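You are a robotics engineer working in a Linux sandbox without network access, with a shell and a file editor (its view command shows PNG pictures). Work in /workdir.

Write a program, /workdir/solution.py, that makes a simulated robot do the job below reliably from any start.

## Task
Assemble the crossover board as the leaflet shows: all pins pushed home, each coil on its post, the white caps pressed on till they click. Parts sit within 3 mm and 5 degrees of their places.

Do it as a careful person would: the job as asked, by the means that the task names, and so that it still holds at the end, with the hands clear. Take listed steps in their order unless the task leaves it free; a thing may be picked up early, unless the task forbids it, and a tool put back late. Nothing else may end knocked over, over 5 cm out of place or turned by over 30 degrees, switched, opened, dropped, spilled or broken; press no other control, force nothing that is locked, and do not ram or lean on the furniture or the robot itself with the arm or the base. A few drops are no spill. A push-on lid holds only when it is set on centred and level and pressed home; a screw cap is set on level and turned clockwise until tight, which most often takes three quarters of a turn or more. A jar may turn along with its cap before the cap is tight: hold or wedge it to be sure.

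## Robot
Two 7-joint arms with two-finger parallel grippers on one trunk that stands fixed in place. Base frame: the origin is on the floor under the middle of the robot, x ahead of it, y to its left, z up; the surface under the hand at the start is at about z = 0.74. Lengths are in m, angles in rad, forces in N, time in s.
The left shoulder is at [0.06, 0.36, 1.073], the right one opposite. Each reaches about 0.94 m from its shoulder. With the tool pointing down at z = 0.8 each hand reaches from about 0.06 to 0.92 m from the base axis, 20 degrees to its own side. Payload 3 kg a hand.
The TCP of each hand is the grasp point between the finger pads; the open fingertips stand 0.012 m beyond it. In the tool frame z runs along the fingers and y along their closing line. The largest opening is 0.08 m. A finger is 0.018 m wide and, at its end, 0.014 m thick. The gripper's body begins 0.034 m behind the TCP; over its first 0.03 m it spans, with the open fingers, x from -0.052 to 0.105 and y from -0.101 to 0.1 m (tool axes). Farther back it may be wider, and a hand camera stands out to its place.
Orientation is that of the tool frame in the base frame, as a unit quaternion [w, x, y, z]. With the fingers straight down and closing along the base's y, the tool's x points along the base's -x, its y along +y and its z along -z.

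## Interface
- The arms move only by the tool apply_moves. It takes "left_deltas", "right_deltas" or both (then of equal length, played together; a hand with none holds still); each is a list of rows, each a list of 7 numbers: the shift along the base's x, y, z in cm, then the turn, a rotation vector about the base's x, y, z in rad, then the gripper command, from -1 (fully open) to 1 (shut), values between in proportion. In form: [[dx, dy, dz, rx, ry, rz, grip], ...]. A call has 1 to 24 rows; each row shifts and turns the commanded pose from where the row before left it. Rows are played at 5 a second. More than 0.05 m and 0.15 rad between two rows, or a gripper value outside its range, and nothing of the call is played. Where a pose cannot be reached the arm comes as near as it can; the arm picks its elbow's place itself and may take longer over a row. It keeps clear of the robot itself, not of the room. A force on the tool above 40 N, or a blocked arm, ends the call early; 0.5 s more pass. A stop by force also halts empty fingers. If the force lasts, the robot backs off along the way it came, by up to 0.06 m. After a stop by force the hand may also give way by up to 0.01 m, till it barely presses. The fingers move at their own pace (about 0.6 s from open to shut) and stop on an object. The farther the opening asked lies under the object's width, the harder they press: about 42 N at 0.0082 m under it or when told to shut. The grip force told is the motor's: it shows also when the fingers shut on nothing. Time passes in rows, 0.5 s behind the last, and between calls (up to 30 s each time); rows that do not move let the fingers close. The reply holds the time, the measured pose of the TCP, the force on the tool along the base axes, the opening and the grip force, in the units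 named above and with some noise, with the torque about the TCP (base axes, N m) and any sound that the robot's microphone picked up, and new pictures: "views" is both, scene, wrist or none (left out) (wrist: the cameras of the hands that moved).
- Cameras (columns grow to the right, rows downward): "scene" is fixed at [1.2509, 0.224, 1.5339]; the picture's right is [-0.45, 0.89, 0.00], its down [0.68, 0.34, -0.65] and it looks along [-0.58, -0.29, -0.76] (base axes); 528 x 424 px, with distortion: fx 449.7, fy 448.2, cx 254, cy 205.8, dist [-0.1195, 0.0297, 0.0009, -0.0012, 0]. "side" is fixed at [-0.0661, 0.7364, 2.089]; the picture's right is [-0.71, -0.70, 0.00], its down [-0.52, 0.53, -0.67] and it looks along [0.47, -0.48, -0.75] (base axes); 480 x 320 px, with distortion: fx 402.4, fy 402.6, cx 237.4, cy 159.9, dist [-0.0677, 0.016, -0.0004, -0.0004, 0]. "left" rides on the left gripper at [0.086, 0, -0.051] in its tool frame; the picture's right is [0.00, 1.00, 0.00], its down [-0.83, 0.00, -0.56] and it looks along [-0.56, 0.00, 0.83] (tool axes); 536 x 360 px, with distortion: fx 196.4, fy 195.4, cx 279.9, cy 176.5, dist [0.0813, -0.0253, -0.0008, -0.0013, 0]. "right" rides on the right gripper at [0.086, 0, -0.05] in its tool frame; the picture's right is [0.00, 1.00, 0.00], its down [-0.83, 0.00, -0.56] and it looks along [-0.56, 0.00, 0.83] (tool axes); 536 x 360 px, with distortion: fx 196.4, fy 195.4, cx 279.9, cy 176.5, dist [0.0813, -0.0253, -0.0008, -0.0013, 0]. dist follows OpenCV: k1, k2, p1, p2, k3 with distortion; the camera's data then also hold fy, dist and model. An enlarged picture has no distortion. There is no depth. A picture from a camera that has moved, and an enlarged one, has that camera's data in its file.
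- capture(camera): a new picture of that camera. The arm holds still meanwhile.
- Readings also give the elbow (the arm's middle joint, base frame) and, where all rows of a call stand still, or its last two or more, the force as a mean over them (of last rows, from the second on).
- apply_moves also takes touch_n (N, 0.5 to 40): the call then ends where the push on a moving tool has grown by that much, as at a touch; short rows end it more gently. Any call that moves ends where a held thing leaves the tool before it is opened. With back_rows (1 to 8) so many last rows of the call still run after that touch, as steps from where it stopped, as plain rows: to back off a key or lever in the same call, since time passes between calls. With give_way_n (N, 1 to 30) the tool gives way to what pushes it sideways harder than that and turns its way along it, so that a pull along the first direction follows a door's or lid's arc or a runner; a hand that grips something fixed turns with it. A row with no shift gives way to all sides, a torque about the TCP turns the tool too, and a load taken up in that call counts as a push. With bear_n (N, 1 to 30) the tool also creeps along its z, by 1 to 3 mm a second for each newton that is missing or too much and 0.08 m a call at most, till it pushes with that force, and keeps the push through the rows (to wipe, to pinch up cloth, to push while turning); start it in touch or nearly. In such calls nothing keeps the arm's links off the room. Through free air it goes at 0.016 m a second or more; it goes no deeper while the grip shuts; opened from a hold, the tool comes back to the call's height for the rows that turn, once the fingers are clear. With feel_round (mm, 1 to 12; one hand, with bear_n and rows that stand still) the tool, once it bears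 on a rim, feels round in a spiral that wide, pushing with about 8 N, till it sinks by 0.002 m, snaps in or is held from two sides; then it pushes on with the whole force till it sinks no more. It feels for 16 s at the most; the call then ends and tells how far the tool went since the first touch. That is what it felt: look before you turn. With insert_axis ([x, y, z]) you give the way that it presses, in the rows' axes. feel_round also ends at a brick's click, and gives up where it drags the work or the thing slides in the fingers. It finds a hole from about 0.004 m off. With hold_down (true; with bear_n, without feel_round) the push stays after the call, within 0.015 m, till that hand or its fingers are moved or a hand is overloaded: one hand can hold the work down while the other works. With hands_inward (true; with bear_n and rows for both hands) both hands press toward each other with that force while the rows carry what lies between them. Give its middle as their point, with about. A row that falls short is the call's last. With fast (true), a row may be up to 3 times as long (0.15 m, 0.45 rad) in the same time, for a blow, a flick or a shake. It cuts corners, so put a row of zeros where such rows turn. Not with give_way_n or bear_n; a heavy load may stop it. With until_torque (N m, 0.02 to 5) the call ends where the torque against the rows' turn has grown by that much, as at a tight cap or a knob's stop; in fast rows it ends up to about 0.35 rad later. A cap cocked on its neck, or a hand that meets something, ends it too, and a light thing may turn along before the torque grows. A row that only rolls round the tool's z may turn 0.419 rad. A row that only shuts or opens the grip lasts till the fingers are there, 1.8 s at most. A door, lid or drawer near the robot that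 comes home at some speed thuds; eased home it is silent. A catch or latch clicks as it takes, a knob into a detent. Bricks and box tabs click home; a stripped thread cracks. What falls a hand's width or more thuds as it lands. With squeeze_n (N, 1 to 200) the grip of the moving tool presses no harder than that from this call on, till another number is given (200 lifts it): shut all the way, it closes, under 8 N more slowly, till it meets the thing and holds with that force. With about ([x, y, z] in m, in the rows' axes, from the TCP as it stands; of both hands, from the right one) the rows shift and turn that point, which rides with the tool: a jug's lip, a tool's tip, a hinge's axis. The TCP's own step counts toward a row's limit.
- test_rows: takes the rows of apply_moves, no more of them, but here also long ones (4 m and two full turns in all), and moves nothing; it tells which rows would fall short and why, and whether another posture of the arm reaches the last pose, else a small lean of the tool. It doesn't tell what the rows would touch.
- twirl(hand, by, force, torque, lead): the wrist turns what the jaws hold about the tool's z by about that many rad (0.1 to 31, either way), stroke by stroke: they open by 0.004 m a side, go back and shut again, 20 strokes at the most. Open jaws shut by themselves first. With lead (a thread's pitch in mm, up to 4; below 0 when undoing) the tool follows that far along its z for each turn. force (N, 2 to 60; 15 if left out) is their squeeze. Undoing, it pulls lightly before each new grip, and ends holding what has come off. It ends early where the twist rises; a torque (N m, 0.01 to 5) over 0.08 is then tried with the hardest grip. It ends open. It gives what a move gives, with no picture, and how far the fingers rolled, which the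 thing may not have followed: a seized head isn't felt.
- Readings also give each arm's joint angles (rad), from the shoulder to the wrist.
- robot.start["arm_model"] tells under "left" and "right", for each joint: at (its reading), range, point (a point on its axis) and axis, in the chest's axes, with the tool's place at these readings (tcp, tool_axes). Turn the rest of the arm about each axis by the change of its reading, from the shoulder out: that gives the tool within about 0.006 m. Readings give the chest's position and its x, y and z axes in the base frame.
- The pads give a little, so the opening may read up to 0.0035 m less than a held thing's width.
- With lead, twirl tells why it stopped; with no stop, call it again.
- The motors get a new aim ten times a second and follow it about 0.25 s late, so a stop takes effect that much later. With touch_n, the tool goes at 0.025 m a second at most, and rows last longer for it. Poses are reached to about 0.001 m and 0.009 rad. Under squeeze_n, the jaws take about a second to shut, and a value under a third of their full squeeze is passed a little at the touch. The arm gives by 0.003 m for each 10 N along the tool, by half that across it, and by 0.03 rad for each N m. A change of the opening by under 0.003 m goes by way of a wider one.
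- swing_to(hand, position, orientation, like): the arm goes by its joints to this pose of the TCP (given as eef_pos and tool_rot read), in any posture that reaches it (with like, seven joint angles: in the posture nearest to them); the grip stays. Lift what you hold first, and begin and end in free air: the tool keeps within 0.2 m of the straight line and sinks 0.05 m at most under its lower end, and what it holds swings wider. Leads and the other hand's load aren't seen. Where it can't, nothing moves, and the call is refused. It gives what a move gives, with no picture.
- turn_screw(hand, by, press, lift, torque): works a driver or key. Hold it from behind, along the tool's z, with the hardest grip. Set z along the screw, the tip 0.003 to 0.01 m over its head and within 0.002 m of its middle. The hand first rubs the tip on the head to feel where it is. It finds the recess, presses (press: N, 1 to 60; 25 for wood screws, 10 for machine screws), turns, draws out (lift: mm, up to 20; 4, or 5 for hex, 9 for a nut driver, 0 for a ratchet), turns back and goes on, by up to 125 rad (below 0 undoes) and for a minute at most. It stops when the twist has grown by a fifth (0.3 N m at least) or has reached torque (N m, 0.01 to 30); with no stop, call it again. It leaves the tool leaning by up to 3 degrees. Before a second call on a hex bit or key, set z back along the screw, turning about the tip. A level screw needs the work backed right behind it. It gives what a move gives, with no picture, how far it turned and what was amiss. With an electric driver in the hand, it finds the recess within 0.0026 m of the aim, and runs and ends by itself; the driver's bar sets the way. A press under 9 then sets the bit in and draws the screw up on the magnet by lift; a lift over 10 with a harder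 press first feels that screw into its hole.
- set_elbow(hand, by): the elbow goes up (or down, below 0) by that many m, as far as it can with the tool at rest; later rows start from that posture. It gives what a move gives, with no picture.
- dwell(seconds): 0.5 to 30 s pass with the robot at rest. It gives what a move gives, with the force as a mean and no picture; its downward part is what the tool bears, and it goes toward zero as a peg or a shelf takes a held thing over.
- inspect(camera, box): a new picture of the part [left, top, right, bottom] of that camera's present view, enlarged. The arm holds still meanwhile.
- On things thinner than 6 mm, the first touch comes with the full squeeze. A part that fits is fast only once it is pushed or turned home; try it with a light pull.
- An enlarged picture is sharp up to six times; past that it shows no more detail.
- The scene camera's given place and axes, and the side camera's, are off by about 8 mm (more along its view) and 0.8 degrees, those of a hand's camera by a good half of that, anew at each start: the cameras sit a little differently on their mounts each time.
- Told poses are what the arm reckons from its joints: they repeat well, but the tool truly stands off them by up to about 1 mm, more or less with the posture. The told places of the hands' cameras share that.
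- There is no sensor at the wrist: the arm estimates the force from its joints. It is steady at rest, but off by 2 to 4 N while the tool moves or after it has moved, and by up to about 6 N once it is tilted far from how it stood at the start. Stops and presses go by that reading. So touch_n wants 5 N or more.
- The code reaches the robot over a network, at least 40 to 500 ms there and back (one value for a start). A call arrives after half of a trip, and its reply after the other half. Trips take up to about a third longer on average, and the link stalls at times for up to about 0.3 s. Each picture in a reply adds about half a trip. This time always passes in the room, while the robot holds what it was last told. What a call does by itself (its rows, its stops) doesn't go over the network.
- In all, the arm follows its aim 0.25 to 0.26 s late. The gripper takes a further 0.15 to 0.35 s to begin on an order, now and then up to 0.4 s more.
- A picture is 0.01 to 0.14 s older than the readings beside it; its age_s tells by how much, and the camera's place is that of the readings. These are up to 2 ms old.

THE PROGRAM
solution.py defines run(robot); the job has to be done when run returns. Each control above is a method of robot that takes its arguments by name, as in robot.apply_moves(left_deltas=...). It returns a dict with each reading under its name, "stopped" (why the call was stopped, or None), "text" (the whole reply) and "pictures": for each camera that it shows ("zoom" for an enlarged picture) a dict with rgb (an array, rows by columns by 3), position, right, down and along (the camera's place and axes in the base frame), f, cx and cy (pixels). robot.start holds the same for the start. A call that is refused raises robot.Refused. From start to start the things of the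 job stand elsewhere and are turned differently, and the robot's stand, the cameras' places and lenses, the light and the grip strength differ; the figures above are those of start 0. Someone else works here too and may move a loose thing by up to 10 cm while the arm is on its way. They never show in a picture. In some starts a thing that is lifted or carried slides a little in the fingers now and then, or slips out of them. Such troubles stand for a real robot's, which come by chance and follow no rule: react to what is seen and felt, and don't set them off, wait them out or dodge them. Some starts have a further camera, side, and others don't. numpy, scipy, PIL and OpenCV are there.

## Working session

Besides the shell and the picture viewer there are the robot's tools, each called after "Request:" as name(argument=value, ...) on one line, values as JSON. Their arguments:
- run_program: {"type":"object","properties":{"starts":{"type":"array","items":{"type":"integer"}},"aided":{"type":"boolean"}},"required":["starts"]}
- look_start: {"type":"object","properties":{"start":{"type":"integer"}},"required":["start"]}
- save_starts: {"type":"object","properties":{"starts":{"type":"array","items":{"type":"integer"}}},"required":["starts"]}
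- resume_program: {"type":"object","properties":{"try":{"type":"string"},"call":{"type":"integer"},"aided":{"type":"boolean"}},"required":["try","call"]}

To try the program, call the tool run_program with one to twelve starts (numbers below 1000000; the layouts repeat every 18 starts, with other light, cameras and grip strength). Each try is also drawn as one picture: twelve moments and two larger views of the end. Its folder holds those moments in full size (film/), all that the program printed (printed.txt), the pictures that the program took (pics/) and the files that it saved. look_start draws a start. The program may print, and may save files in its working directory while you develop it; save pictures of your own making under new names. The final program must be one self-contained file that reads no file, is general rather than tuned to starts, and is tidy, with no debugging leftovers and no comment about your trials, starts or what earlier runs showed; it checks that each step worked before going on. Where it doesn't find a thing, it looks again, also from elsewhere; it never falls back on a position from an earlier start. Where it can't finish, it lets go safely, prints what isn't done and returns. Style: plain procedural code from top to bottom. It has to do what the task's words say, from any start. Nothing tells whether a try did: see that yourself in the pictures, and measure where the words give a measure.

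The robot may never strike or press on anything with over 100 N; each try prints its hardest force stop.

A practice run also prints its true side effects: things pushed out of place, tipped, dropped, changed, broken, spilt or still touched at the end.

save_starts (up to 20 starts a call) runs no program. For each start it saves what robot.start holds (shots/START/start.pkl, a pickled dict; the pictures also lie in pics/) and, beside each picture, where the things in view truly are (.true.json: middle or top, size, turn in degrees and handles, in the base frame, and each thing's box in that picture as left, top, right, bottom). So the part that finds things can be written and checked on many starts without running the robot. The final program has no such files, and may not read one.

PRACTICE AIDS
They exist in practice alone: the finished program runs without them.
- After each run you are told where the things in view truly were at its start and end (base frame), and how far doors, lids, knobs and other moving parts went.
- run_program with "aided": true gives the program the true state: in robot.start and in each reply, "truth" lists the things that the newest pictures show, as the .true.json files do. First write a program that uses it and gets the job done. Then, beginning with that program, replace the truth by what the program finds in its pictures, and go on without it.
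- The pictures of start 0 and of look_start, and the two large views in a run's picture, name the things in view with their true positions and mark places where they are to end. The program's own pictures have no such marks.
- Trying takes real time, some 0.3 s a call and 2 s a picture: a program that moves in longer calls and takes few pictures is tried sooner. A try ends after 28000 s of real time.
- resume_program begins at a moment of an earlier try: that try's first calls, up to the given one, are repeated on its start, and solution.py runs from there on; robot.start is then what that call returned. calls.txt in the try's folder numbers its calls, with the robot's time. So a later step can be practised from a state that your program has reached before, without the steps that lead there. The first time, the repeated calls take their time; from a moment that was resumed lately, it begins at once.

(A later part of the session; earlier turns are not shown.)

```bash
cd /workdir && cat new/c_see.py && cat new/d_board.py
```

```text
# ---------------------------------------------------------------- pictures

def camera_pose(picture):
    """The told pose of the camera, set right by the measured error of its mount."""
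    return picture["told"] @ nudge(state[picture["hand"]]["mount"])


def project(picture, points, camera=None):
    camera = camera_pose(picture) if camera is None else camera
    seen = (np.asarray(points) - camera[:3, 3]) @ camera[:3, :3]
    return seen[..., :2] / np.maximum(seen[..., 2:], 1e-3) * picture["f"] + picture["centre"]


def cast(picture, pixels, z):
    """Where the rays through the pixels meet the height z."""
    camera = camera_pose(picture)
    flat = (np.asarray(pixels, float) - picture["centre"]) / picture["f"]
    rays = np.concatenate([flat, np.ones_like(flat[..., :1])], -1) @ camera[:3, :3].T
    return camera[:3, 3] + rays * (z - camera[2, 3]) / np.minimum(rays[..., 2:], -1e-3)


def pixel_size(picture, point):
    camera = camera_pose(picture)
    return max((point - camera[:3, 3]) @ camera[:3, 2], 0.01) / picture["f"]


def sample(image, pixels):
    pixels = pixels.astype(np.float32)
    return cv2.remap(image, pixels[..., 0], pixels[..., 1], cv2.INTER_LINEAR, borderMode=cv2.BORDER_REPLICATE)


def plan_view(picture, image, centre, half, cell):
    """The image laid flat on the level plane through centre; also the place of each of its cells."""
    hx, hy = np.round(np.broadcast_to(half, 2) / cell)
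    x, y = np.meshgrid(np.arange(-hx, hx + 1) * cell, np.arange(-hy, hy + 1) * cell, indexing="ij")
    places = np.asarray(centre) + np.stack([x, y, np.zeros_like(x)], -1)
    return sample(image, project(picture, places)), places


def look(hand, points, tag=""):
    """An enlarged picture from the hand camera that takes in the points."""
    lens = state[hand]["lens"]
    size = np.array(lens["rgb"].shape[1::-1])
    camera = tool(hand) @ frame(CAMERA_AT, CAMERA_AXES) @ nudge(state[hand]["mount"])
    flat = np.clip(project({"f": 1.0, "centre": 0.0}, points, camera), -1.4, 1.4)
    r2 = (flat ** 2).sum(1, keepdims=True)
    pixels = flat * (1 + lens["dist"][0] * r2 + lens["dist"][1] * r2 ** 2) * lens["f"] + [lens["cx"], lens["cy"]]
    half = size / 2 * np.clip((np.ptp(pixels, axis=0) / size).max(), 1 / 6, 0.98)
    centre = np.clip((pixels.min(0) + pixels.max(0)) / 2, half, size - half)
    reply = state["robot"].inspect(camera=hand, box=[int(round(v)) for v in (*(centre - half), *(centre + half))])
    zoom = reply["pictures"]["zoom"]
    axes = Rotation.from_matrix(np.array([zoom["right"], zoom["down"], zoom["along"]]).T).as_matrix()
    picture = {"hand": hand, "rgb": np.asarray(zoom["rgb"], np.float32), "told": frame(zoom["position"], axes),
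               "f": zoom["f"], "centre": np.array([zoom["cx"], zoom["cy"]])}
    debug_picture(picture, reply, tag)
    return picture


def balance_colours(picture):
    """Learn the camera's colour cast from the table, the commonest colour in a wide picture."""
    pixels = picture["rgb"].reshape(-1, 3) + 1
    tint = np.log(pixels[:, [0, 2]] / pixels[:, 1:2])
    counts, reds, blues = np.histogram2d(*tint.T, bins=30, range=[(-0.6, 0.0), (0.0, 0.6)])
    i, j = np.unravel_index(cv2.blur(counts, (3, 3)).argmax(), counts.shape)
    table = np.abs(tint - [reds[i] + 0.01, blues[j] + 0.01]).max(1) < 0.05
    state[picture["hand"]]["gain"] = (TABLE_RGB / np.median(pixels[table], axis=0)).astype(np.float32)


def colour_mask(picture, kind):
    """1 where the picture has the colour of this kind of thing."""
    if "hsv" not in picture:
        smooth = cv2.GaussianBlur(picture["rgb"], (0, 0), 0.8) * state[picture["hand"]]["gain"]
        picture["hsv"] = cv2.split(cv2.cvtColor(smooth, cv2.COLOR_RGB2HSV))
    hue, saturation, value = picture["hsv"]
    (first, last), (palest, richest), darkest = COLOUR[kind]
    return (((hue - first) % 360 <= last - first) & (saturation >= palest) & (saturation <= richest)
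            & (value > darkest)).astype(np.uint8)


def tones(picture):
    """The picture as two tints and a weakened brightness, so that shadows count for little."""
    if "tones" not in picture:
        logs = np.log(cv2.GaussianBlur(picture["rgb"], (0, 0), 0.8) + 15)
        picture["tones"] = logs @ np.float32([[0.71, 0.41, 0.15], [0.0, -0.82, 0.15], [-0.71, 0.41, 0.15]])
    return picture["tones"]


# ---------------------------------------------------------------- fitting a part's shape to pictures

# The ways in which a fit may shift and turn a pose, one a row; a whole row costs as much as a pixel's miss.
ANYHOW = np.diag([0.05, 0.05, 0.05, 1.0, 1.0, 1.0])
STANDING = ANYHOW[[0, 1, 5]]
ALL_WAYS = np.array([[np.cos(a), np.sin(a)] for a in np.linspace(0, 2 * np.pi, 32, endpoint=False)])


def moved(kind, pose, step):
    """The pose shifted by step[:3] and turned about the part's middle by step[3:], along the base's axes."""
    centre = middle(kind, pose)
    return frame(centre) @ nudge(step) @ frame(-centre) @ pose


def adjust(kind, pose, freedom, misses):
    """The pose nearby that makes misses(pose), in pixels, smallest; and the misses that remain."""
    fit = least_squares(lambda x: np.r_[misses(moved(kind, pose, x @ freedom)), x], np.zeros(len(freedom)),
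                        loss="soft_l1", x_scale="jac", max_nfev=20, ftol=1e-4)
    return moved(kind, pose, fit.x @ freedom), fit.fun[:-len(freedom)]


def blobs(picture, kind):
    """The patches of the kind's colour that lie wholly in the picture, each as its convex outline."""
    mask = cv2.morphologyEx(colour_mask(picture, kind), cv2.MORPH_OPEN, np.ones((3, 3), np.uint8))
    mask = cv2.morphologyEx(mask, cv2.MORPH_CLOSE, np.ones((3, 3), np.uint8))
    found = [cv2.convexHull(c)[:, 0] for c in cv2.findContours(mask, cv2.RETR_EXTERNAL, cv2.CHAIN_APPROX_SIMPLE)[0]]
    limit = np.array(mask.shape[::-1]) - 1
    return [blob for blob in found if cv2.contourArea(blob) > 30 and blob.min() > 0 and (blob < limit).all()]


def blob_middle(blob):
    return (blob.min(0) + blob.max(0)) / 2


def fit_blobs(kind, pose, views, freedom):
    """Fit the part's silhouette to a blob in each (picture, blob); returns the pose and the mean miss in m."""
    body = corners(kind)
    seen = [(picture, camera_pose(picture), (blob @ ALL_WAYS.T).max(0) + 0.5) for picture, blob in views]
    pose, misses = adjust(kind, pose, freedom, lambda trial: np.concatenate(
        [(project(picture, apply(trial, body), camera) @ ALL_WAYS.T).max(0) - extent for picture, camera, extent in seen]))
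    return pose, np.abs(misses).mean() * pixel_size(views[0][0], pose[:3, 3])


def rim(picture, kind, pose, count=90):
    """Points of the part along its silhouette, with their pixels and outward normals."""
    body = corners(kind)
    flat = project(picture, apply(pose, body))
    order = cv2.convexHull(flat.astype(np.float32), returnPoints=False)[:, 0]
    order = np.r_[order, order[0]]
    sides = np.diff(flat[order], axis=0)
    ends = np.r_[0, np.cumsum(np.linalg.norm(sides, axis=1))]
    at = (np.arange(count) + 0.5) / count * ends[-1]
    points = np.c_[tuple(np.interp(at, ends, body[order, k]) for k in range(3))]
    along = sides[np.searchsorted(ends, at) - 1]
    return points, project(picture, apply(pose, points)), along[:, ::-1] * [1, -1] / np.linalg.norm(along, axis=1, keepdims=True)


def edge_strength(picture, mask, pixels, normals, reach):
    """How much each place within reach pixels along the normals looks like the edge of the masked thing."""
    line = pixels[:, None] + np.arange(-reach - 3, reach + 4)[:, None] * normals[:, None]
    shade, own = sample(tones(picture), line), sample(mask, line)
    step = np.linalg.norm(shade[:, 4:-2] - shade[:, 2:-4], axis=2)
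    return step / (step + 0.15) * (0.25 + 0.75 * own[:, :-6]) * (1 - 0.6 * own[:, 6:])


def best_shift(kind, pose, picture, shifts):
    """The pose, shifted by that one of the shifts that lays its silhouette best on edges."""
    points, _, normals = rim(picture, kind, pose)
    pixels = project(picture, apply(pose, points) + shifts[:, None]).reshape(-1, 2)
    mask = colour_mask(picture, kind).astype(np.float32)
    strength = edge_strength(picture, mask, pixels, np.tile(normals, (len(shifts), 1)), 1).max(1)
    return frame(shifts[strength.reshape(len(shifts), -1).mean(1).argmax()]) @ pose


def fit_standing(kind, pose, picture, radius):
    """Fit an upright part that stands within radius of the pose."""
    steps = np.linspace(-radius, radius, 17)
    pose = best_shift(kind, pose, picture, np.array([[x, y, 0] for x in steps for y in steps]))
    return fit_edges(kind, pose, [picture], STANDING)


def fit_edges(kind, pose, pictures, freedom, reach=0.002):
    """Draw the part's silhouette onto the edges in the pictures; returns the pose and the share of it on edges."""
    start, masks = pose, [colour_mask(picture, kind).astype(np.float32) for picture in pictures]
    for shrink in (1, 0.5, 0.25):
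        marks = []
        for picture, mask in zip(pictures, masks):
            span = max(int(reach * shrink / pixel_size(picture, pose[:3, 3])), 3)
            points, pixels, normals = rim(picture, kind, pose)
            offsets = np.arange(-span, span + 1)
            strength = edge_strength(picture, mask, pixels, normals, span)
            peak = offsets[(strength * np.exp(-0.3 * (offsets / span) ** 2)).argmax(1)]
            weights = strength ** 3 * (np.abs(offsets - peak[:, None]) <= 1) + 1e-9
            targets = (pixels * normals).sum(1) + weights @ offsets / weights.sum(1)
            good = strength.max(1) > 0.12
            marks.append((picture, camera_pose(picture), points[good], normals[good], targets[good]))
        pose, misses = adjust(kind, start, freedom, lambda trial: np.concatenate(
            [(project(picture, apply(trial, points), camera) * normals).sum(1) - targets
             for picture, camera, points, normals, targets in marks]))
    slack = max(1.2, 0.0005 / pixel_size(pictures[0], pose[:3, 3]))
    return pose, (np.abs(misses) < slack).sum() / (len(pixels) * len(pictures))


# ---------------------------------------------------------------- the board and the cameras' mounts

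def hole_scores(picture, centre, half, cell):
    """How much each place near centre looks like a dark hole in a light pad, on the green or in glare."""
    n = int(round(0.0040 / cell))
    r = np.hypot(*np.meshgrid(np.arange(-n, n + 1), np.arange(-n, n + 1))) * cell
    blur = max(0.0003, 0.8 * pixel_size(picture, centre)) / cell
    flat, places = plan_view(picture, picture["rgb"][..., 0], centre, np.asarray(half) + n * cell, cell)
    scores = []
    for ground in (-0.6, 0.6):
        pad = cv2.GaussianBlur(np.select([r < 0.0018, r < 0.0034], [-1.0, 1.0], ground).astype(np.float32), (0, 0), blur)
        clear = cv2.matchTemplate(flat, pad, cv2.TM_CCOEFF) > 3 * np.abs(pad - pad.mean()).sum()
        scores.append(cv2.matchTemplate(flat, pad, cv2.TM_CCOEFF_NORMED) * clear)
    return np.maximum(*scores), places[n:-n, n:-n]


def find_hole(picture, near, radius):
    """The pixel of the hole within radius of near, or None."""
    cell = 0.0002
    scores, places = hole_scores(picture, near, radius, cell)
    i, j = np.unravel_index(scores.argmax(), scores.shape)
    if scores[i, j] < 0.55 or not (0 < i < scores.shape[0] - 1 and 0 < j < scores.shape[1] - 1):
        return None
    peak = [(a - c) / (2 * (a + c - 2 * b) - 1e-9) for a, b, c in (scores[i - 1:i + 2, j], scores[i, j - 1:j + 2])]
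    return project(picture, places[i, j] + cell * np.array([*peak, 0.0]))


def match_holes(picture, centre, half):
    """Find the board's pattern among the holes near centre; returns which holes are seen and their pixels."""
    scores, places = hole_scores(picture, centre, half, 0.0006)
    peaks = (scores == cv2.dilate(scores, np.ones((9, 9)))) & (scores > 0.5)
    spots = places[peaks][np.argsort(-scores[peaks])[:60]]
    seen, pattern = spots @ [1, 1j, 0], HOLES @ [1, 1j, 0]
    best = np.zeros(len(HOLES), bool), None
    for a, b in [(0, 5), (1, 4), (7, 11), (6, 10), (0, 8), (3, 14), (2, 11)]:
        stretch = (seen[None] - seen[:, None]) / (pattern[b] - pattern[a])
        for i, j in np.argwhere((np.abs(np.abs(stretch) - 1) < 0.08) & (np.abs(np.angle(stretch)) < 0.8)):
            gaps = np.abs(seen[i] + stretch[i, j] * (pattern - pattern[a])[:, None] - seen)
            if (gaps.min(1) < 0.0025).sum() > best[0].sum():
                best = gaps.min(1) < 0.0025, gaps.argmin(1)
    return (HOLES[best[0]], project(picture, spots[best[1][best[0]]])) if best[0].sum() >= 10 else None
```

```bash
cd /workdir && cat src/a_base.py && cat src/dbg.py
```

```text
"""Assemble the crossover board: resistors, capacitors and connector, then coils, then caps."""
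import cv2
import numpy as np
from scipy.optimize import least_squares
from scipy.spatial.transform import Rotation

# ---------------------------------------------------------------- the robot (m, rad, N)

SHOULDER = {"left": np.array([0.06, 0.36, 1.073]), "right": np.array([0.06, -0.36, 1.073])}
SIDE = {"left": 1, "right": -1}
ARM = 0.708                                   # shoulder to wrist, a little short of stretched
DOWN = np.diag([-1.0, 1.0, -1.0])             # fingers down, closing along y, camera toward the robot
CAMERA_AT = np.array([0.0862, 0.0, -0.0508])  # the hand camera in the tool frame
CAMERA_AXES = np.array([[0.0, -0.8269, -0.5623], [1.0, 0.0, 0.0], [0.0, -0.5623, 0.8269]])
OPEN = 0.08
TABLE = 0.74
UP = np.array([0.0, 0.0, 1.0])

# ---------------------------------------------------------------- the board, as the leaflet shows it
# Board frame: origin in the middle of the top face, x toward the posts, y toward C1.

BOARD_RISE = 0.0137
SLOTS = {  # name: (x, y, pin pitch)
    "R1": (-0.0076, 0.0893, 0.0320), "R2": (-0.0076, -0.0008, 0.0320), "R3": (-0.0076, -0.0906, 0.0320),
    "C1": (-0.0535, 0.0971, 0.0373), "C2": (-0.0535, 0.0451, 0.0239), "C3": (-0.0535, 0.0021, 0.0100),
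    "C4": (-0.0535, -0.0418, 0.0239), "J1": (-0.0535, -0.0967, 0.0299)}
HOLES = np.array([[x, y + s * pitch / 2, 0.0] for x, y, pitch in SLOTS.values() for s in (-1, 1)])
POSTS = {"large coil": (0.0470, 0.0893), "small coil": (0.0470, -0.0008), "medium coil": (0.0470, -0.0906)}
POST_HEIGHT = 0.030
PIN = 0.007

state = {}


class Failed(Exception):
    """A step could not be done."""


# ---------------------------------------------------------------- geometry

def turn(axis, angle):
    return Rotation.from_euler(axis, angle).as_matrix()


def rotvec(matrix):
    return Rotation.from_matrix(matrix).as_rotvec()


def frame(position, axes=np.eye(3)):
    pose = np.eye(4)
    pose[:3, :3], pose[:3, 3] = axes, position
    return pose


def apply(pose, points):
    return np.asarray(points, float) @ pose[:3, :3].T + pose[:3, 3]


def nudge(step):
    """The pose for a shift step[:3] and a rotation vector step[3:]."""
    return frame(step[:3], Rotation.from_rotvec(step[3:6]).as_matrix())


def raised(pose, by):
    return frame(pose[:3, 3] + by * UP, pose[:3, :3])


def at_height(pose, z):
    return raised(pose, z - pose[2, 3])


def heading(pose):
    return np.arctan2(pose[1, 0], pose[0, 0])


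def hand_axes(yaw, lean=0.0, roll=0.0):
    """Fingers down, the camera looking toward yaw; lean swings the fingertips that way, roll to its left."""
    return turn("z", yaw) @ turn("y", -lean) @ turn("x", roll) @ DOWN


def bearing(hand, point):
    way = np.asarray(point)[:2] - SHOULDER[hand][:2]
    return np.arctan2(way[1], way[0])


def reaches(hand, pose, arm=ARM):
    axis = pose[:3, 2]
    way = pose[:3, 3] - 0.207 * axis - SHOULDER[hand]
    along = way @ axis
    return np.hypot(along, np.linalg.norm(way - along * axis) - 0.088) <= arm


# ---------------------------------------------------------------- moving

def note(reply):
    for hand in SIDE:
        if hand + "_eef_pos" in reply:
            w, x, y, z = reply[hand + "_tool_rot"]
            arm = state[hand]
            arm["pose"] = frame(reply[hand + "_eef_pos"], Rotation.from_quat([x, y, z, w]).as_matrix())
            arm["gap"] = reply[hand + "_finger_gap"]
            arm["force"] = np.array(reply[hand + "_contact_force"])
    return reply


def tool(hand):
    return state[hand]["pose"].copy()


def play(hand, rows, **options):
    """Play rows of (shift, rotation vector); returns the last reply, with all that was heard."""
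    arm = state[hand]
    grip = float(np.clip(1 - 2 * arm["opening"] / OPEN, -1, 1))
    rows = [[*map(float, 100 * np.asarray(row[:3])), *map(float, row[3:]), grip] for row in rows]
    heard = ""
    for first in range(0, len(rows), 24):
        reply = note(state["robot"].apply_moves(**{hand + "_deltas": rows[first:first + 24]}, **options))
        heard += " ".join(line for line in reply["text"].split("\n") if line.startswith("heard"))
        debug_reply(hand, reply)
        if reply["stopped"]:
            break
    return dict(reply, heard=heard)


def move(hand, *poses, step=0.035, rest=1, **options):
    """Go through the poses in straight lines."""
    arm = state[hand]
    if np.linalg.norm(rotvec(arm["aim"] @ arm["pose"][:3, :3].T)) > 0.02:
        arm["aim"] = arm["pose"][:3, :3]
    here, rows = frame(arm["pose"][:3, 3], arm["aim"]), []
    for pose in poses:
        shift, swing = pose[:3, 3] - here[:3, 3], rotvec(pose[:3, :3] @ here[:3, :3].T)
        count = int(max(np.linalg.norm(shift) / step, np.linalg.norm(swing) / 0.12)) + 1
        rows += [np.r_[shift, swing] / count] * count
        here = pose
    arm["aim"] = here[:3, :3]
    return play(hand, rows + [np.zeros(6)] * rest, **options)


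def arrive(hand, *poses, within=0.0004, **options):
    """Go through the poses and trim the last one by the readings."""
    reply = move(hand, *poses, **options)
    for _ in range(3):
        if reply["stopped"] or np.linalg.norm(tool(hand)[:3, 3] - poses[-1][:3, 3]) < within:
            break
        reply = shift(hand, 0.7 * (poses[-1][:3, 3] - tool(hand)[:3, 3]), 0.02)
    return not reply["stopped"] and np.linalg.norm(tool(hand)[:3, 3] - poses[-1][:3, 3]) < 0.003


def shift(hand, by, step, rest=0, **options):
    count = int(np.linalg.norm(by) / step) + 1
    return play(hand, [np.r_[by, 0, 0, 0] / count] * count + [np.zeros(6)] * rest, **options)


def set_fingers(hand, opening):
    state[hand]["opening"] = min(opening, OPEN)
    return play(hand, [np.zeros(6)] * 4)


def travel(hand, pose, clear, **options):
    """Rise to the height clear, cross over, and come down to the pose."""
    here = tool(hand)
    way = [at_height(here, clear)] if here[2, 3] < clear - 0.003 else []
    way += [at_height(pose, clear)] if pose[2, 3] < clear - 0.003 else []
    return arrive(hand, *way, pose, **options)


def park(hand):
    state[hand]["opening"] = OPEN
    travel(hand, frame([0.48, 0.38 * SIDE[hand], 0.98], DOWN), 0.90, within=0.01)


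# ---------------------------------------------------------------- pictures

def camera_pose(picture):
    """The told pose of the camera, set right by the measured error of its mount."""
    return picture["told"] @ nudge(state[picture["hand"]]["mount"])


def project(picture, points, camera=None):
    seen = apply(np.linalg.inv(camera_pose(picture) if camera is None else camera), points)
    return seen[..., :2] / np.maximum(seen[..., 2:], 1e-3) * picture["f"] + picture["centre"]


def cast(picture, pixels, z):
    """Where the rays through the pixels meet the height z."""
    camera = camera_pose(picture)
    flat = (np.asarray(pixels, float) - picture["centre"]) / picture["f"]
    rays = np.concatenate([flat, np.ones_like(flat[..., :1])], -1) @ camera[:3, :3].T
    return camera[:3, 3] + rays * (z - camera[2, 3]) / np.minimum(rays[..., 2:], -1e-3)


def look(hand, points, tag=""):
    """An enlarged picture from the hand camera that takes in the points."""
    lens = state["robot"].start["pictures"].get(hand) or state[hand]["lens"]
    height, width = lens["rgb"].shape[:2]
    camera = tool(hand) @ frame(CAMERA_AT, CAMERA_AXES) @ nudge(state[hand]["mount"])
    seen = apply(np.linalg.inv(camera), points)
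    flat = np.clip(seen[:, :2] / np.maximum(seen[:, 2:], 0.01), -1.4, 1.4)
    r2 = (flat ** 2).sum(1, keepdims=True)
    pixels = flat * (1 + lens["dist"][0] * r2 + lens["dist"][1] * r2 ** 2) * lens["f"] + [lens["cx"], lens["cy"]]
    size = np.array([width, height])
    half = size / 2 * np.clip((np.ptp(pixels, axis=0) / size).max(), 1 / 6, 0.95)
    middle = np.clip((pixels.min(0) + pixels.max(0)) / 2, half, size - half)
    box = [int(round(v)) for v in (*(middle - half), *(middle + half))]
    reply = state["robot"].inspect(camera=hand, box=box)
    zoom = reply["pictures"]["zoom"]
    axes = Rotation.from_matrix(np.array([zoom["right"], zoom["down"], zoom["along"]]).T).as_matrix()
    picture = {"hand": hand, "rgb": np.asarray(zoom["rgb"], np.float32), "told": frame(zoom["position"], axes),
               "f": zoom["f"], "centre": np.array([zoom["cx"], zoom["cy"]]), "tool": tool(hand), "gap": state[hand]["gap"]}
    debug_picture(picture, reply, tag)
    return picture


def around(point, half, up=0.0):
    """The corners of a box that stands on the point."""
    hx, hy = np.broadcast_to(half, 2)
    return np.asarray(point) + np.array([[x, y, z] for x in (-hx, hx) for y in (-hy, hy) for z in (0, up)])


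def viewpoint(hand, target, axes, distance, off=0.15):
    """A pose within reach that has the target in the camera's view, off rad to the side away from the fingers."""
    ray = axes @ CAMERA_AXES @ np.array([0.0, -np.sin(off), np.cos(off)])
    pose = frame(np.asarray(target) - distance * ray - axes @ CAMERA_AT, axes)
    while not reaches(hand, pose, ARM - 0.005):
        pose[:3, 3] -= 0.004 * turn("z", bearing(hand, pose[:3, 3]))[:, 0]
    return pose


def sample(image, pixels):
    pixels = pixels.astype(np.float32)
    return cv2.remap(image, pixels[..., 0], pixels[..., 1], cv2.INTER_LINEAR)


def plan_view(picture, image, centre, half, cell):
    """The image laid flat on the level plane through centre; also the place of each of its cells."""
    hx, hy = np.round(np.broadcast_to(half, 2) / cell)
    x, y = np.meshgrid(np.arange(-hx, hx + 1) * cell, np.arange(-hy, hy + 1) * cell, indexing="ij")
    places = np.asarray(centre) + np.stack([x, y, np.zeros_like(x)], -1)
    return sample(image, project(picture, places)), places


# ---------------------------------------------------------------- the board and the cameras' mounts

def hole_scores(picture, centre, half, cell):
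    """How much each place near centre looks like a dark hole in a light pad."""
    n = int(round(0.0042 / cell))
    r = np.hypot(*np.meshgrid(np.arange(-n, n + 1), np.arange(-n, n + 1))) * cell
    pad = cv2.GaussianBlur(np.select([r < 0.0018, r < 0.0034], [-1.0, 1.0]).astype(np.float32), (0, 0), 0.0003 / cell)
    flat, places = plan_view(picture, picture["rgb"][..., 0], centre, np.asarray(half) + n * cell, cell)
    scores = cv2.matchTemplate(flat, pad, cv2.TM_CCOEFF_NORMED)
    scores[cv2.matchTemplate(flat, pad, cv2.TM_CCOEFF) < 6 * np.abs(pad).sum()] = 0
    return scores, places[n:-n, n:-n]


def find_hole(picture, near, radius):
    """The pixel of the hole within radius of near, or None."""
    cell = 0.0002
    scores, places = hole_scores(picture, near, radius, cell)
    i, j = np.unravel_index(scores.argmax(), scores.shape)
    if scores[i, j] < 0.6 or not (0 < i < scores.shape[0] - 1 and 0 < j < scores.shape[1] - 1):
        return None
    peak = [(a - c) / (2 * (a + c - 2 * b) - 1e-9) for a, b, c in (scores[i - 1:i + 2, j], scores[i, j - 1:j + 2])]
    return project(picture, places[i, j] + cell * np.array([*peak, 0.0]))


def match_board(picture, centre, half, yaws):
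    """The board pose that puts the most holes of the pattern on holes in the picture, or None."""
    cell = 0.0007
    scores, places = hole_scores(picture, centre, half, cell)
    scores = cv2.GaussianBlur(cv2.dilate(np.clip((scores - 0.45) / 0.25, 0, 1), np.ones((7, 7))), (0, 0), 1.5)
    middle, best = HOLES.mean(0), (0.0, None)
    for yaw in yaws:
        votes = sum(cv2.warpAffine(scores, np.float32([[1, 0, -dy], [0, 1, -dx]]), scores.shape[::-1])
                    for dx, dy, _ in (HOLES - middle) @ turn("z", yaw).T / cell)
        if votes.max() > best[0]:
            place = places[np.unravel_index(votes.argmax(), votes.shape)]
            best = (votes.max(), frame(place, turn("z", yaw)) @ frame(-middle))
    return best[1] if best[0] > 8.5 else None


def find_board(hand):
    for x, y, yaw in [(0.73, 0.0, 0.0), (0.70, 0.0, -0.6 * SIDE[hand]), (0.62, 0.12, 0.0), (0.62, -0.12, 0.0),
                      (0.82, 0.10, 0.3), (0.82, -0.10, -0.3)]:
        centre = np.array([x, y, TABLE + BOARD_RISE])
        travel(hand, viewpoint(hand, centre, hand_axes(yaw), 0.27), 0.86, within=0.01)
        picture = look(hand, around(centre, (0.10, 0.17)), "findboard")
        board = match_board(picture, centre, (0.15, 0.22), np.radians(np.arange(-40, 41)))
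        if board is not None:
            return board
    raise Failed("the board was not found")


def calibrate(hand, board):
    """Look at the holes from several sides; solve for the camera's mount and the board's pose together."""
    arm, views = state[hand], []
    centre = apply(board, HOLES.mean(0))
    for yaw, lean, roll in [(-30, -12, 0), (0, 15, 15), (0, 0, -20), (45, -12, 0), (90, -12, 0), (90, 12, -10)]:
        yaw, lean, roll = np.radians([-yaw * SIDE[hand], lean, -roll * SIDE[hand]])
        pose = viewpoint(hand, centre, hand_axes(heading(board) + yaw, lean, roll), 0.20)
        travel(hand, at_height(pose, max(pose[2, 3], TABLE + 0.12)), 0.86, within=0.01, rest=1)
        picture = look(hand, np.vstack([around(hole, 0.012) for hole in apply(board, HOLES)]), "cal")
        rough = match_board(picture, centre, (0.07, 0.14), heading(board) + np.radians(np.arange(-3, 3.1, 0.5)))
        if rough is not None:
            views.append((picture, rough))
    for radius in (0.004, 0.002):
        found = []
        for picture, rough in views:
            holes = apply(rough if radius > 0.003 else board, HOLES)
            pixels = [find_hole(picture, hole, radius) for hole in holes]
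            which = [k for k, pixel in enumerate(pixels) if pixel is not None]
            if len(which) >= 6:
                found.append((picture, HOLES[which], np.array([pixels[k] for k in which])))
        if len(found) < 4:
            raise Failed(f"the {hand} camera did not see enough of the board's holes")

        def misses(x):
            pose = frame(x[6:9], turn("z", x[9]))
            return np.concatenate([(project(p, apply(pose, holes), p["told"] @ nudge(x)) - pixels).ravel()
                                   for p, holes, pixels in found])
        fit = least_squares(misses, np.r_[arm["mount"], board[:3, 3], heading(board)], loss="soft_l1", f_scale=0.5, x_scale=0.001)
        arm["mount"], board = fit.x[:6], frame(fit.x[6:9], turn("z", fit.x[9]))
    debug("cal", hand, [len(f[1]) for f in found], np.round(fit.x * 1000, 2), "rms", fit.fun.std().round(2))
    if np.median(np.abs(fit.fun)) > 1.0:
        raise Failed(f"the {hand} camera's views of the board do not agree")
    arm["board"] = board
    return board

import pickle as _pickle, time as _time
_T0=_time.time()
_LOG = []
_LINES = []
def debug(*a):
    _LINES.append(f"[{state.get('calls',0)}] " + " ".join(str(x) for x in a))
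def debug_reply(hand, reply):
    state["calls"] = state.get("calls", 0) + 1
    extra = [l for l in reply["text"].split("\n") if not l.startswith(("left_", "right_", "chest", "time", "left joints", "right joints"))]
    _LINES.append(f"   . {state['calls']} t={reply['time']} w={_time.time()-_T0:.0f} {hand[0]} {reply[hand+'_eef_pos']} F={reply[hand+'_contact_force']} gap={reply[hand+'_finger_gap']} {' | '.join(extra)[:330]}")
def debug_picture(picture, reply, tag):
    state["calls"] = state.get("calls", 0) + 1
    p = dict(picture); p["rgb"] = cv2.imencode(".png", picture["rgb"].astype(np.uint8))[1]
    p.update(tag=tag, truth=reply.get("truth"), mount=state[p["hand"]]["mount"].copy(), call=state["calls"], board=state[p["hand"]].get("board"))
    _LOG.append(p)
    picture["truth"] = reply.get("truth")
    _LINES.append(f"   . {state['calls']} w={_time.time()-_T0:.0f} picture {len(_LOG)-1} {tag}")
def debug_save():
    _pickle.dump(_LOG, open("log.pkl", "wb"))
    open("trace.txt", "w").write("\n".join(_LINES) + "\n")
```

```bash
cd /workdir && sed "s/'truth.*'pictures'//" runs/011_start0/printed.txt | cut -c1-420 | head -40; cat src/b_hand.py | tail -40
```

```text
[0.7, -0.3, 0.77] 0 0 {'stopped': None, 'every row is in reach': '', : {}} every row is in reach 0.2
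[0.95, -0.3, 0.77] 0 0 {'stopped': None, 'right hand would fall short': 'row 2, 3 (row 2: the arm is stretched; short by 0.088 m and 0.0 rad; no clear posture reaches the last pose from here)', : {}} right hand would fall short: row 2, 3 (row 2: the arm is stretched; short by 0.088 m and 0.0 rad; no clear posture reaches the last pose from here) 0.7
[0.56, -0.2, 0.76] 3.2 -0.94 {'stopped': None, 'every row is in reach': '', : {}} every row is in reach 0.3
[0.6, -0.05, 0.76] 3.3 -0.94 {'stopped': None, 'every row is in reach': '', : {}} every row is in reach 0.3
[0.6, 0.05, 0.76] 3.5 -0.94 {'stopped': None, 'every row is in reach': '', : {}} every row is in reach 0.3
[0.6, 0.05, 0.76] 3.9 -0.94 {'stopped': None, 'every row is in reach': '', : {}} every row is in reach 1.1
[0.6, -0.05, 0.76] 2.4 -0.94 {'stopped': None, 'every row is in reach': '', : {}} every row is in reach 0.3
[0.6, -0.3, 0.77] 0 0.65 {'stopped': None, 'every row is in reach': '', : {}} every row is in reach 0.6
[0.56, -0.3, 0.77] 0 0.65 {'stopped': None, 'every row is in reach': '', : {}} every row is in reach 0.5
[0.6, -0.3, 0.77] 1.5 0.65 {'stopped': None, 'every row is in reach': '', : {}} every row is in reach 0.2
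[0.66, -0.3, 0.77] -1.5 0.65 {'stopped': None, 'every row is in reach': '', : {}} every row is in reach 0.2
[0.6, -0.3, 0.77] -2.3 0 {'stopped': None, 'every row is in reach': '', : {}} every row is in reach 0.2

def rows_to(hand, *poses):
    here, rows = tool(hand), []
    for pose in poses:
        rows.append([*map(float, 100 * (pose - here)[:3, 3]), *map(float, rotvec(pose[:3, :3] @ here[:3, :3].T)), -1.0]); here = pose
    return rows

def job():
    hand = "right"
    import time
    for P, yaw, lean in [([0.7, -0.3, 0.77], 0, 0), ([0.95, -0.3, 0.77], 0, 0), ([0.56, -0.2, 0.76], 3.2, -0.94), ([0.60, -0.05, 0.76], 3.3, -0.94), ([0.60, 0.05, 0.76], 3.5, -0.94), ([0.60, 0.05, 0.76], 3.9, -0.94), ([0.60, -0.05, 0.76], 2.4, -0.94),([0.60, -0.3, 0.77], 0, 0.65),([0.56, -0.3, 0.77], 0, 0.65),([0.60, -0.3, 0.77], 1.5, 0.65),([0.66, -0.3, 0.77], -1.5, 0.65), ([0.6, -0.3, 0.77], -2.3, 0)]:
        g = frame(P, hand_axes(yaw, lean)); t0 = time.time()
        r = state["robot"].test_rows(right_deltas=rows_to(hand, frame([0.6, -0.25, 0.92], hand_axes(yaw / 2)), raised(g, 0.08), g))
        print(P, yaw, lean, {k: v for k, v in r.items() if k != "text"}, r["text"][:400], round(time.time() - t0, 1))

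def run(robot):
    state.clear()
    state.update(robot=robot, left={}, right={})
    note(robot.start)
    for hand in SIDE:
        state[hand].update(aim=tool(hand)[:3, :3], opening=OPEN, mount=np.zeros(6))
    try:
        job()
    except Failed as e:
        debug('FAILED', e)
    finally:
        debug_save()
```

```bash
cd /workdir && cat src/b_test.py && cat src/b_slip.py | head -120 && cat lg.py off.py && cat t9.py
```

```text
KINDS = {"white resistor": (0.040, 0.011, 0.016), "green resistor": (0.040, 0.011, 0.016), "yellow capacitor": (0.031, 0.015, 0.025),
         "red capacitor": (0.042, 0.022, 0.032), "blue capacitor": (0.022, 0.022, 0.034), "orange connector": (0.040, 0.015, 0.018),
         "large coil": (0.056, 0.056, 0.022), "medium coil": (0.045, 0.045, 0.022), "small coil": (0.034, 0.034, 0.022), "coil cap": (0.02, 0.02, 0.013)}
STEPS = [("R1", "white resistor"), ("R2", "green resistor"), ("R3", "white resistor"), ("C2", "yellow capacitor"), ("C4", "yellow capacitor"),
         ("J1", "orange connector"), ("C3", "blue capacitor"), ("C1", "red capacitor")]
CLEAR = 0.825

def things(p, name):
    t = p["truth"]
    t = t["things"] if isinstance(t, dict) else t
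    return [x for x in t or [] if x["name"] == name]

def truth_pose(t):
    return frame([*t["centre"][:2], t["foot_top_z"][1] - KINDS[t["name"]][2]], turn("z", np.radians(t["yaw"] + 180)))

def overview(hand):
    c = np.array([0.73, 0.27 * SIDE[hand], TABLE])
    state[hand]["opening"] = OPEN
    travel(hand, viewpoint(hand, c, hand_axes(0, -0.2), 0.32), 0.9, within=0.01)
    return look(hand, around(c, 0.2), "overview")

def show(hand, name, tag):
    p = look(hand, apply(tool(hand), around([0, 0, -0.018], (max(KINDS[name][0] / 2, 0.02) + 0.002, 0.02), 0.043)), tag + " " + name)
    ts = things(p, name)
    if ts:
        t = min(ts, key=lambda t: np.linalg.norm(t["centre"] - tool(hand)[:3, 3]))
        debug(tag, name, np.round((t["centre"] - tool(hand)[:3, 3]) * 1000, 1), t["yaw"], t["tilt"], "gap", state[hand]["gap"])
    else:
        debug(tag, name, "not seen", state[hand]["gap"])

def grasp(hand, name, part, yaw, lean):
    for roll in np.radians(np.arange(0, 20)):
        g = frame(part[:3, 3] + UP * (0.015 + 0.009 * np.sin(lean) + 0.012 * np.sin(roll)), hand_axes(yaw, lean, -roll))
        if reaches(hand, g): break
    debug("grasp", name, "lean", np.degrees(lean).round(), "roll", np.degrees(roll).round())
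    state[hand]["opening"] = KINDS[name][1] + 0.014
    above = frame(g[:3, 3] - 0.045 * g[:3, 2], g[:3, :3])
    travel(hand, above, CLEAR, within=0.003)
    p = look(hand, around(part[:3, 3], KINDS[name][0] / 2 + 0.012, KINDS[name][2]), "near " + name)
    t = min(things(p, name), key=lambda t: np.linalg.norm(t["centre"] - part[:3, 3]))
    d = truth_pose(t)[:3, 3] - part[:3, 3]
    if np.linalg.norm(d) > 0.004:
        debug("MOVED", name, d)
        return grasp(hand, name, truth_pose(t), yaw if "coil" in name else heading(truth_pose(t)), lean)
    arrive(hand, g, step=0.015, within=0.0007)
    show(hand, name, "pre")
    set_fingers(hand, 0)
    held = np.linalg.inv(frame(tool(hand)[:3, 3], hand_axes(yaw, lean))) @ frame(part[:3, 3], turn("z", yaw))
    held[1, 3] = 0
    move(hand, frame(g[:3, 3] - 0.012 * g[:3, 2], g[:3, :3]), above, step=0.01)
    show(hand, name, "lift")
    return held

def press(hand, name, goal, depth):
    arrive(hand, raised(goal, depth + 0.003), step=0.015, within=0.0007)
    r = move(hand, raised(goal, -0.004), step=0.003, touch_n=6, rest=0)
    left = tool(hand)[2, 3] - goal[2, 3]
    debug("touch", name, r["heard"], "left", round(left * 1000, 1), state[hand]["force"])
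    if left > depth - 0.003:
        r = play(hand, [np.zeros(6)] * 3, bear_n=12, feel_round=4, insert_axis=[0, 0, -1])
        left = tool(hand)[2, 3] - goal[2, 3]
        debug("felt", name, r["heard"], "left", np.round((tool(hand) - goal)[:3, 3] * 1000, 1), state[hand]["force"])
        if left > depth - 0.003:
            show(hand, name, "stuck")
            raise Failed("stuck")
    if "snap" not in r["heard"] and (left > 0.001 or not name.endswith("coil")):
        r = shift(hand, -UP * (left + 0.009), 0.002, touch_n=20 if not name.endswith("coil") else 10)
        debug("pressed", name, r["heard"], "dz", round((tool(hand)[2, 3] - goal[2, 3]) * 1000, 1), state[hand]["force"], r["stopped"])
        if not r["stopped"]: shift(hand, UP * max(0, tool(hand)[2, 3] - (goal[2, 3] - 0.009)), 0.01)
    set_fingers(hand, KINDS[name][1] + 0.010)
    move(hand, at_height(goal, CLEAR), step=0.02, rest=0)

def lean_for(hand, places):
    for lean in np.radians(np.arange(0, 20)):
        if all(reaches(hand, frame(p + 0.016 * UP, hand_axes(yaw, lean))) for p, yaw in places): break
    return lean

def carry(hand, name, part, place, yaw, depth):
    yaw0 = bearing(hand, part[:3, 3]) if "coil" in name else heading(part)
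    lean = lean_for(hand, [(part[:3, 3], yaw0), (place, yaw)]) if "coil" in name else 0
    held = grasp(hand, name, part, yaw0, lean)
    goal = frame(place, turn("z", yaw)) @ np.linalg.inv(held)
    travel(hand, at_height(goal, CLEAR), CLEAR, within=0.003)
    show(hand, name, "hover")
    if state[hand]["gap"] < 0.005:
        debug("LOST", name); p = overview(hand); look(hand, around([0.73, 0.1 * SIDE[hand], TABLE], 0.3), "lost"); debug([(t["name"], t["centre"], t["yaw"], t["tilt"]) for t in things(p, name)]); return False
    look(hand, around(place, 0.033, 0.012 if name == "coil cap" else 0), "target " + name)
    try:
        press(hand, name, goal, depth)
    except Failed:
        debug("STUCK", name)
        move(hand, at_height(goal, CLEAR)); show(hand, name, "again")
        travel(hand, frame([0.59, 0.3 * SIDE[hand] + 0.14 * SIDE[hand], 0.775], goal[:3, :3]), CLEAR, within=0.01); set_fingers(hand, OPEN)
        return False
    return True

def job():
    park("right")
    board = calibrate("left", find_board("left"))
    p = overview("left")
    for post in ("small coil", "large coil"):
        for name in (post, "coil cap"):
            t = [t for t in things(p, name)][0 if name == post else int(post == "large coil")]
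            place = apply(board, [*POSTS[post], 0 if name == post else 0.022])
            if not carry("left", name, truth_pose(t), place, -0.8 if post == "large coil" else bearing("left", place), 0.030 if name == post else 0.008): break
    park("left")
    board = calibrate("right", board)
    p = overview("right")
    for slot, name in [("R3", "white resistor"), ("R2", "green resistor"), ("C4", "yellow capacitor"), ("C3", "blue capacitor"), ("J1", "orange connector"), ("C1", "red capacitor")]:
        carry("right", name, truth_pose(things(p, name)[0]), apply(board, [*SLOTS[slot][:2], 0]), np.pi / 2, PIN)

def run(robot):
    state.clear()
    state.update(robot=robot, left={}, right={})
    note(robot.start)
    for hand in SIDE:
        state[hand].update(aim=tool(hand)[:3, :3], opening=OPEN, mount=np.zeros(6))
    try:
        job()
    except Failed as e:
        debug('FAILED', e)
    finally:
        debug_save()

KINDS = {"white resistor": (0.040, 0.011, 0.016), "green resistor": (0.040, 0.011, 0.016), "yellow capacitor": (0.031, 0.015, 0.025),
         "red capacitor": (0.042, 0.022, 0.032), "blue capacitor": (0.022, 0.022, 0.034), "orange connector": (0.040, 0.015, 0.018),
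         "large coil": (0.056, 0.056, 0.022), "medium coil": (0.045, 0.045, 0.022), "small coil": (0.034, 0.034, 0.022), "coil cap": (0.02, 0.02, 0.013)}
STEPS = [("R1", "white resistor"), ("R2", "green resistor"), ("R3", "white resistor"), ("C2", "yellow capacitor"), ("C4", "yellow capacitor"),
         ("J1", "orange connector"), ("C3", "blue capacitor"), ("C1", "red capacitor")]
CLEAR = 0.825

def things(p, name):
    t = p["truth"]
    t = t["things"] if isinstance(t, dict) else t
    return [x for x in t or [] if x["name"] == name]

def truth_pose(t):
    return frame([*t["centre"][:2], t["foot_top_z"][1] - KINDS[t["name"]][2]], turn("z", np.radians(t["yaw"] + 180)))

def overview(hand):
    c = np.array([0.73, 0.27 * SIDE[hand], TABLE])
    state[hand]["opening"] = OPEN
    travel(hand, viewpoint(hand, c, hand_axes(0, -0.2), 0.32), 0.9, within=0.01)
    return look(hand, around(c, 0.2), "overview")

def show(hand, name, tag):
    p = look(hand, apply(tool(hand), around([0, 0, -0.018], (max(KINDS[name][0] / 2, 0.02) + 0.002, 0.02), 0.043)), tag + " " + name)
    ts = things(p, name)
    if ts:
        t = min(ts, key=lambda t: np.linalg.norm(t["centre"] - tool(hand)[:3, 3]))
        debug(tag, name, np.round((t["centre"] - tool(hand)[:3, 3]) * 1000, 1), t["yaw"], t["tilt"], "gap", state[hand]["gap"])
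    else:
        debug(tag, name, "not seen", state[hand]["gap"])

def grasp(hand, name, part, yaw, lean):
    for roll in np.radians(np.arange(0, 20)):
        g = frame(part[:3, 3] + UP * (0.015 + 0.009 * np.sin(lean) + 0.012 * np.sin(roll)), hand_axes(yaw, lean, -roll))
        if reaches(hand, g): break
    debug("grasp", name, "lean", np.degrees(lean).round(), "roll", np.degrees(roll).round())
    state[hand]["opening"] = KINDS[name][1] + 0.014
    above = frame(g[:3, 3] - 0.045 * g[:3, 2], g[:3, :3])
    travel(hand, above, CLEAR, within=0.003)
    p = look(hand, around(part[:3, 3], KINDS[name][0] / 2 + 0.012, KINDS[name][2]), "near " + name)
    t = min(things(p, name), key=lambda t: np.linalg.norm(t["centre"] - part[:3, 3]))
    d = truth_pose(t)[:3, 3] - part[:3, 3]
    if np.linalg.norm(d) > 0.004:
        debug("MOVED", name, d)
        return grasp(hand, name, truth_pose(t), yaw if "coil" in name else heading(truth_pose(t)), lean)
    arrive(hand, g, step=0.015, within=0.0007)
    show(hand, name, "pre")
    set_fingers(hand, 0)
    held = np.linalg.inv(frame(tool(hand)[:3, 3], hand_axes(yaw, lean))) @ frame(part[:3, 3], turn("z", yaw))
    held[1, 3] = 0
    move(hand, frame(g[:3, 3] - 0.012 * g[:3, 2], g[:3, :3]), above, step=0.01)
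    show(hand, name, "lift")
    return held


def lean_for(hand, places):
    for lean in np.radians(np.arange(0, 20)):
        if all(reaches(hand, frame(p + 0.016 * UP, hand_axes(yaw, lean))) for p, yaw in places): break
    return lean

def off(hand, name, tag):
    p = look(hand, apply(tool(hand), around([0, 0, -0.018], (0.03, 0.03), 0.07)), tag + " " + name)
    ts = things(p, name)
    if not ts: return None
    t = min(ts, key=lambda t: np.linalg.norm(t["centre"] - tool(hand)[:3, 3]))
    return np.r_[apply(np.linalg.inv(tool(hand)), t["centre"]) * 1000, t["tilt"]].round()

def trial(hand, t):
    name = t["name"]; part = truth_pose(t)
    yaw = bearing(hand, part[:3, 3]) if "coil" in name else heading(part)
    lean = lean_for(hand, [(part[:3, 3], yaw)]) if "coil" in name else 0
    g = frame(part[:3, 3] + UP * (0.015 + 0.009 * np.sin(lean)), hand_axes(yaw, lean))
    if not reaches(hand, g): return
    state[hand]["opening"] = KINDS[name][1] + 0.014
    travel(hand, raised(g, 0.045), CLEAR, within=0.003)
    p = look(hand, around(part[:3, 3], 0.11, 0.02), "near " + name)
    ts = things(p, name)
    if not ts: return
    t = min(ts, key=lambda t: np.linalg.norm(t["centre"] - part[:3, 3]))
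    d = truth_pose(t)[:3, 3] - part[:3, 3]
    if np.linalg.norm(d) > 0.004:
        print("MOVED", name, d.round(3)); return trial(hand, t)
    move(hand, g, step=0.015)
    set_fingers(hand, 0)
    o = [off(hand, name, "grip")]
    notes = []
    over = frame([0.69, 0.03 * SIDE[hand], CLEAR], hand_axes(np.pi / 2 if hand == "right" else -0.4))
    for tag, way, step in [("lift", [at_height(g, CLEAR)], 0.015), ("hover", [over], 0.035), ("low", [raised(over, -0.02)], 0.005), ("back", [over, at_height(g, CLEAR)], 0.035)]:
        r = move(hand, *way, step=step)
        o.append(off(hand, name, tag))
        if r["stopped"] or r["heard"]: notes.append((tag, r["stopped"], r["heard"]))
        if state[hand]["gap"] < 0.004 or r["stopped"]:
            here = tool(hand)
            state["robot"].dwell(seconds=1)
            travel(hand, viewpoint(hand, at_height(here, 0.75)[:3, 3], here[:3, :3], 0.2), 0.86, within=0.01)
            p = look(hand, around(at_height(here, 0.75)[:3, 3], 0.13), "lost " + name)
            print("LOST", name, tag, here[:3, 3].round(3), "from", part[:3, 3].round(3), notes, [x.tolist() for x in o if x is not None], things(p, name))
            return
    if any(x is None for x in o): print("unseen", name); o = [x for x in o if x is not None]
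    o = np.array(o); o = o - o[0]
    if np.abs(o).max() > 2: print("SLID", name, o[1:].astype(int).tolist(), notes)
    move(hand, raised(g, 0.003 + o[-1][2] / 1000), step=0.02)
    move(hand, raised(g, o[-1][2] / 1000 - 0.001), step=0.003, touch_n=6)
    set_fingers(hand, KINDS[name][1] + 0.012)
    move(hand, at_height(g, CLEAR), rest=0)

def job():
    ts = [t for t in things(state["robot"].start, "x") or (state["robot"].start["truth"]["things"] if isinstance(state["robot"].start["truth"], dict) else state["robot"].start["truth"]) if t["name"] in KINDS]
    park("left")
    for t in sorted([t for t in ts if "coil" not in t["name"]], key=lambda t: t["centre"][0])[:7]: trial("right", t)
    park("right")
    for t in [t for t in ts if "coil" in t["name"]][1:5]: trial("left", t)

def run(robot):
    state.clear()
    state.update(robot=robot, left={}, right={})
    note(robot.start)
    for hand in SIDE:
        state[hand].update(aim=tool(hand)[:3, :3], opening=OPEN, mount=np.zeros(6))
    try:
import pickle,cv2,numpy as np,glob,sys
from PIL import Image, ImageDraw
def load(d):
    if isinstance(d,int): d=glob.glob(f'/workdir/runs/{d:03d}_*')[0]
    L=pickle.load(open(d+'/log.pkl','rb'))
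    for i,p in enumerate(L): p['rgb']=cv2.imdecode(p['rgb'],1).astype(np.float32); p['i']=i
    return L
def sheet(ims,labels=None,cols=4,w=400,out='/workdir/pics/m.png',rot=True):
    h=w*357//536; rows=(len(ims)+cols-1)//cols
    W=Image.new('RGB',(w*cols,h*rows))
    for s,a in enumerate(ims):
        im=Image.fromarray(np.clip(a,0,255).astype(np.uint8))
        if rot: im=im.rotate(180)
        k=min(w/im.width,h/im.height); im=im.resize((int(im.width*k),int(im.height*k)),Image.LANCZOS)
        if labels: ImageDraw.Draw(im).text((2,2),str(labels[s]),fill=(255,0,255))
        W.paste(im,((s%cols)*w,(s//cols)*h))
    W.save(out)
if __name__=='__main__':
    L=load(int(sys.argv[1])); sel=[]
    for a in sys.argv[2].split(','):
        if a[0].isdigit():
            b=[int(x) for x in a.split('-')]; sel+=L[b[0]:b[-1]+1]
        else: sel+=[p for p in L if p['tag'].startswith(a)]
    sheet([p['rgb'] for p in sel],[f"{p['i']} {p['tag']}" for p in sel],*[int(x) for x in sys.argv[3:5]])
# offline access to the program's functions
import sys, lg, numpy as np, cv2
ns={}
def loadsrc(*files):
    src="\n".join(open(f).read() for f in files)
    exec(compile(src,'sol','exec'),ns)
    ns['state'].update(left={'mount':np.zeros(6)},right={'mount':np.zeros(6)})
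    ns['debug']=lambda *a: ns.get('VERB') and print(*a)
    return ns
def use(p, mount=None):
    ns['state'][p['hand']]['mount']=p['mount'] if mount is None else mount
    ns['state'][p['hand']]['board']=p['board']
    ns['state'][p['hand']]['pose']=p['tool']
    ns['state'][p['hand']]['gap']=p['gap']
import glob
SZ={"white resistor": (0.040, 0.011, 0.016), "green resistor": (0.040, 0.011, 0.016), "yellow capacitor": (0.031, 0.015, 0.025),
         "red capacitor": (0.042, 0.022, 0.032), "blue capacitor": (0.022, 0.022, 0.034), "orange connector": (0.040, 0.015, 0.018),
         "large coil": (0.056, 0.056, 0.022), "medium coil": (0.045, 0.045, 0.022), "small coil": (0.034, 0.034, 0.022), "coil cap": (0.02, 0.02, 0.013)}
def tr(p):
    t=p['truth']; return (t['things'] if isinstance(t,dict) else t) or []
def tpose(t):
    return ns['frame']([*t["centre"][:2], t["foot_top_z"][1] - SZ[t["name"]][2]], ns['turn']("z", np.radians(t["yaw"] + 180)))
CAL=['runs/006_start0']+[f'runs/008_start{s}' for s in (5,6,8,9,10,11,12)]
from t7 import *
R={};ims=[];lab=[]
for d in CAL:
    L=lg.load(d)
    for h in SIDE:
        o=[p for p in L if p['tag']=='overview' and p['hand']==h]
        if o: balance_colours(o[0])
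    for p in L:
        tag,_,name=p['tag'].partition(' '); kind=name.replace('coil cap','cap'); use(p)
        if tag in('near','pre'):
            c=cast(p,np.array([268,178]),0.76) if tag=='near' else p['tool'][:3,3]
            t=min([t for t in tr(p) if t['name']==name] or [None],key=lambda t:t and apart(t['centre'],c))
            if t is None: continue
            T=tpose(t); T[2,3]+=p['board'][2,3]-0.7533
            if tag=='near': N,q=fit_standing(kind,T,p,0.004); held=None
            else:
                held=np.linalg.inv(p['tool'])@N; held[1,3]=0
                r=rotvec(turn('z',0)@ (p['tool'][:3,:3].T@N[:3,:3]).T@np.eye(3))
                z=held[:3,2].copy(); z[1]=0; z/=np.linalg.norm(z); y=np.array([0,np.sign(held[1,1]) or 1,0.]); held[:3,:3]=np.c_[np.cross(y,z),y,z]
        if tag in('lift','hover','low','again') and held is not None and p['gap']>0.005:
            P=p['tool']@held; X,Y=p['tool'][:3,0],p['tool'][:3,1]
            t=min([t for t in tr(p) if t['name']==name] or [None],key=lambda t:t and np.linalg.norm(t['centre']-P[:3,3]))
            t0=time.time()
            A=best_shift(kind,P,p,np.array([y*Y-z*UP for y in np.linspace(-0.0014,0.0014,5) for z in np.arange(-0.002,SIZE[kind][2],0.0006)]))
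            fr=np.array([[*(X*0.0003),0,0,0],[*(Y*0.002),0,0,0],[0,0,0.01,0,0,0],[0,0,0,*(Y*0.004)]])
            B,q=fit_edges(kind,A,[p],fr,0.0015); t1=time.time()-t0
            dd=(B-P)[:3,3]*1000; xl=np.cross(Y,-UP)*-1
            e=np.r_[dd@xl,dd@Y,dd[2],np.degrees(rotvec(B[:3,:3]@P[:3,:3].T)@Y),q,t1, (B-tpose(t))[2,3]*1000 if t else 0]
            R.setdefault(kind,[]).append(e)
            if q<0.45 or abs(e[6])>1.5 or abs(e[0])>1.5: ims.append(draw(p,kind,B));lab.append(f"{d[-7:]} {p['i']} {e.round(1)}")
np.set_printoptions(precision=2,suppress=True,linewidth=200)
for k,v in R.items():
    v=np.array(v); print(f"{k:17s}",len(v),'median',np.median(v,0),' std ',v.std(0),'minq',v[:,4].min().round(2))
print(lab); ims and lg.sheet(ims[:20],lab,5,380)
```

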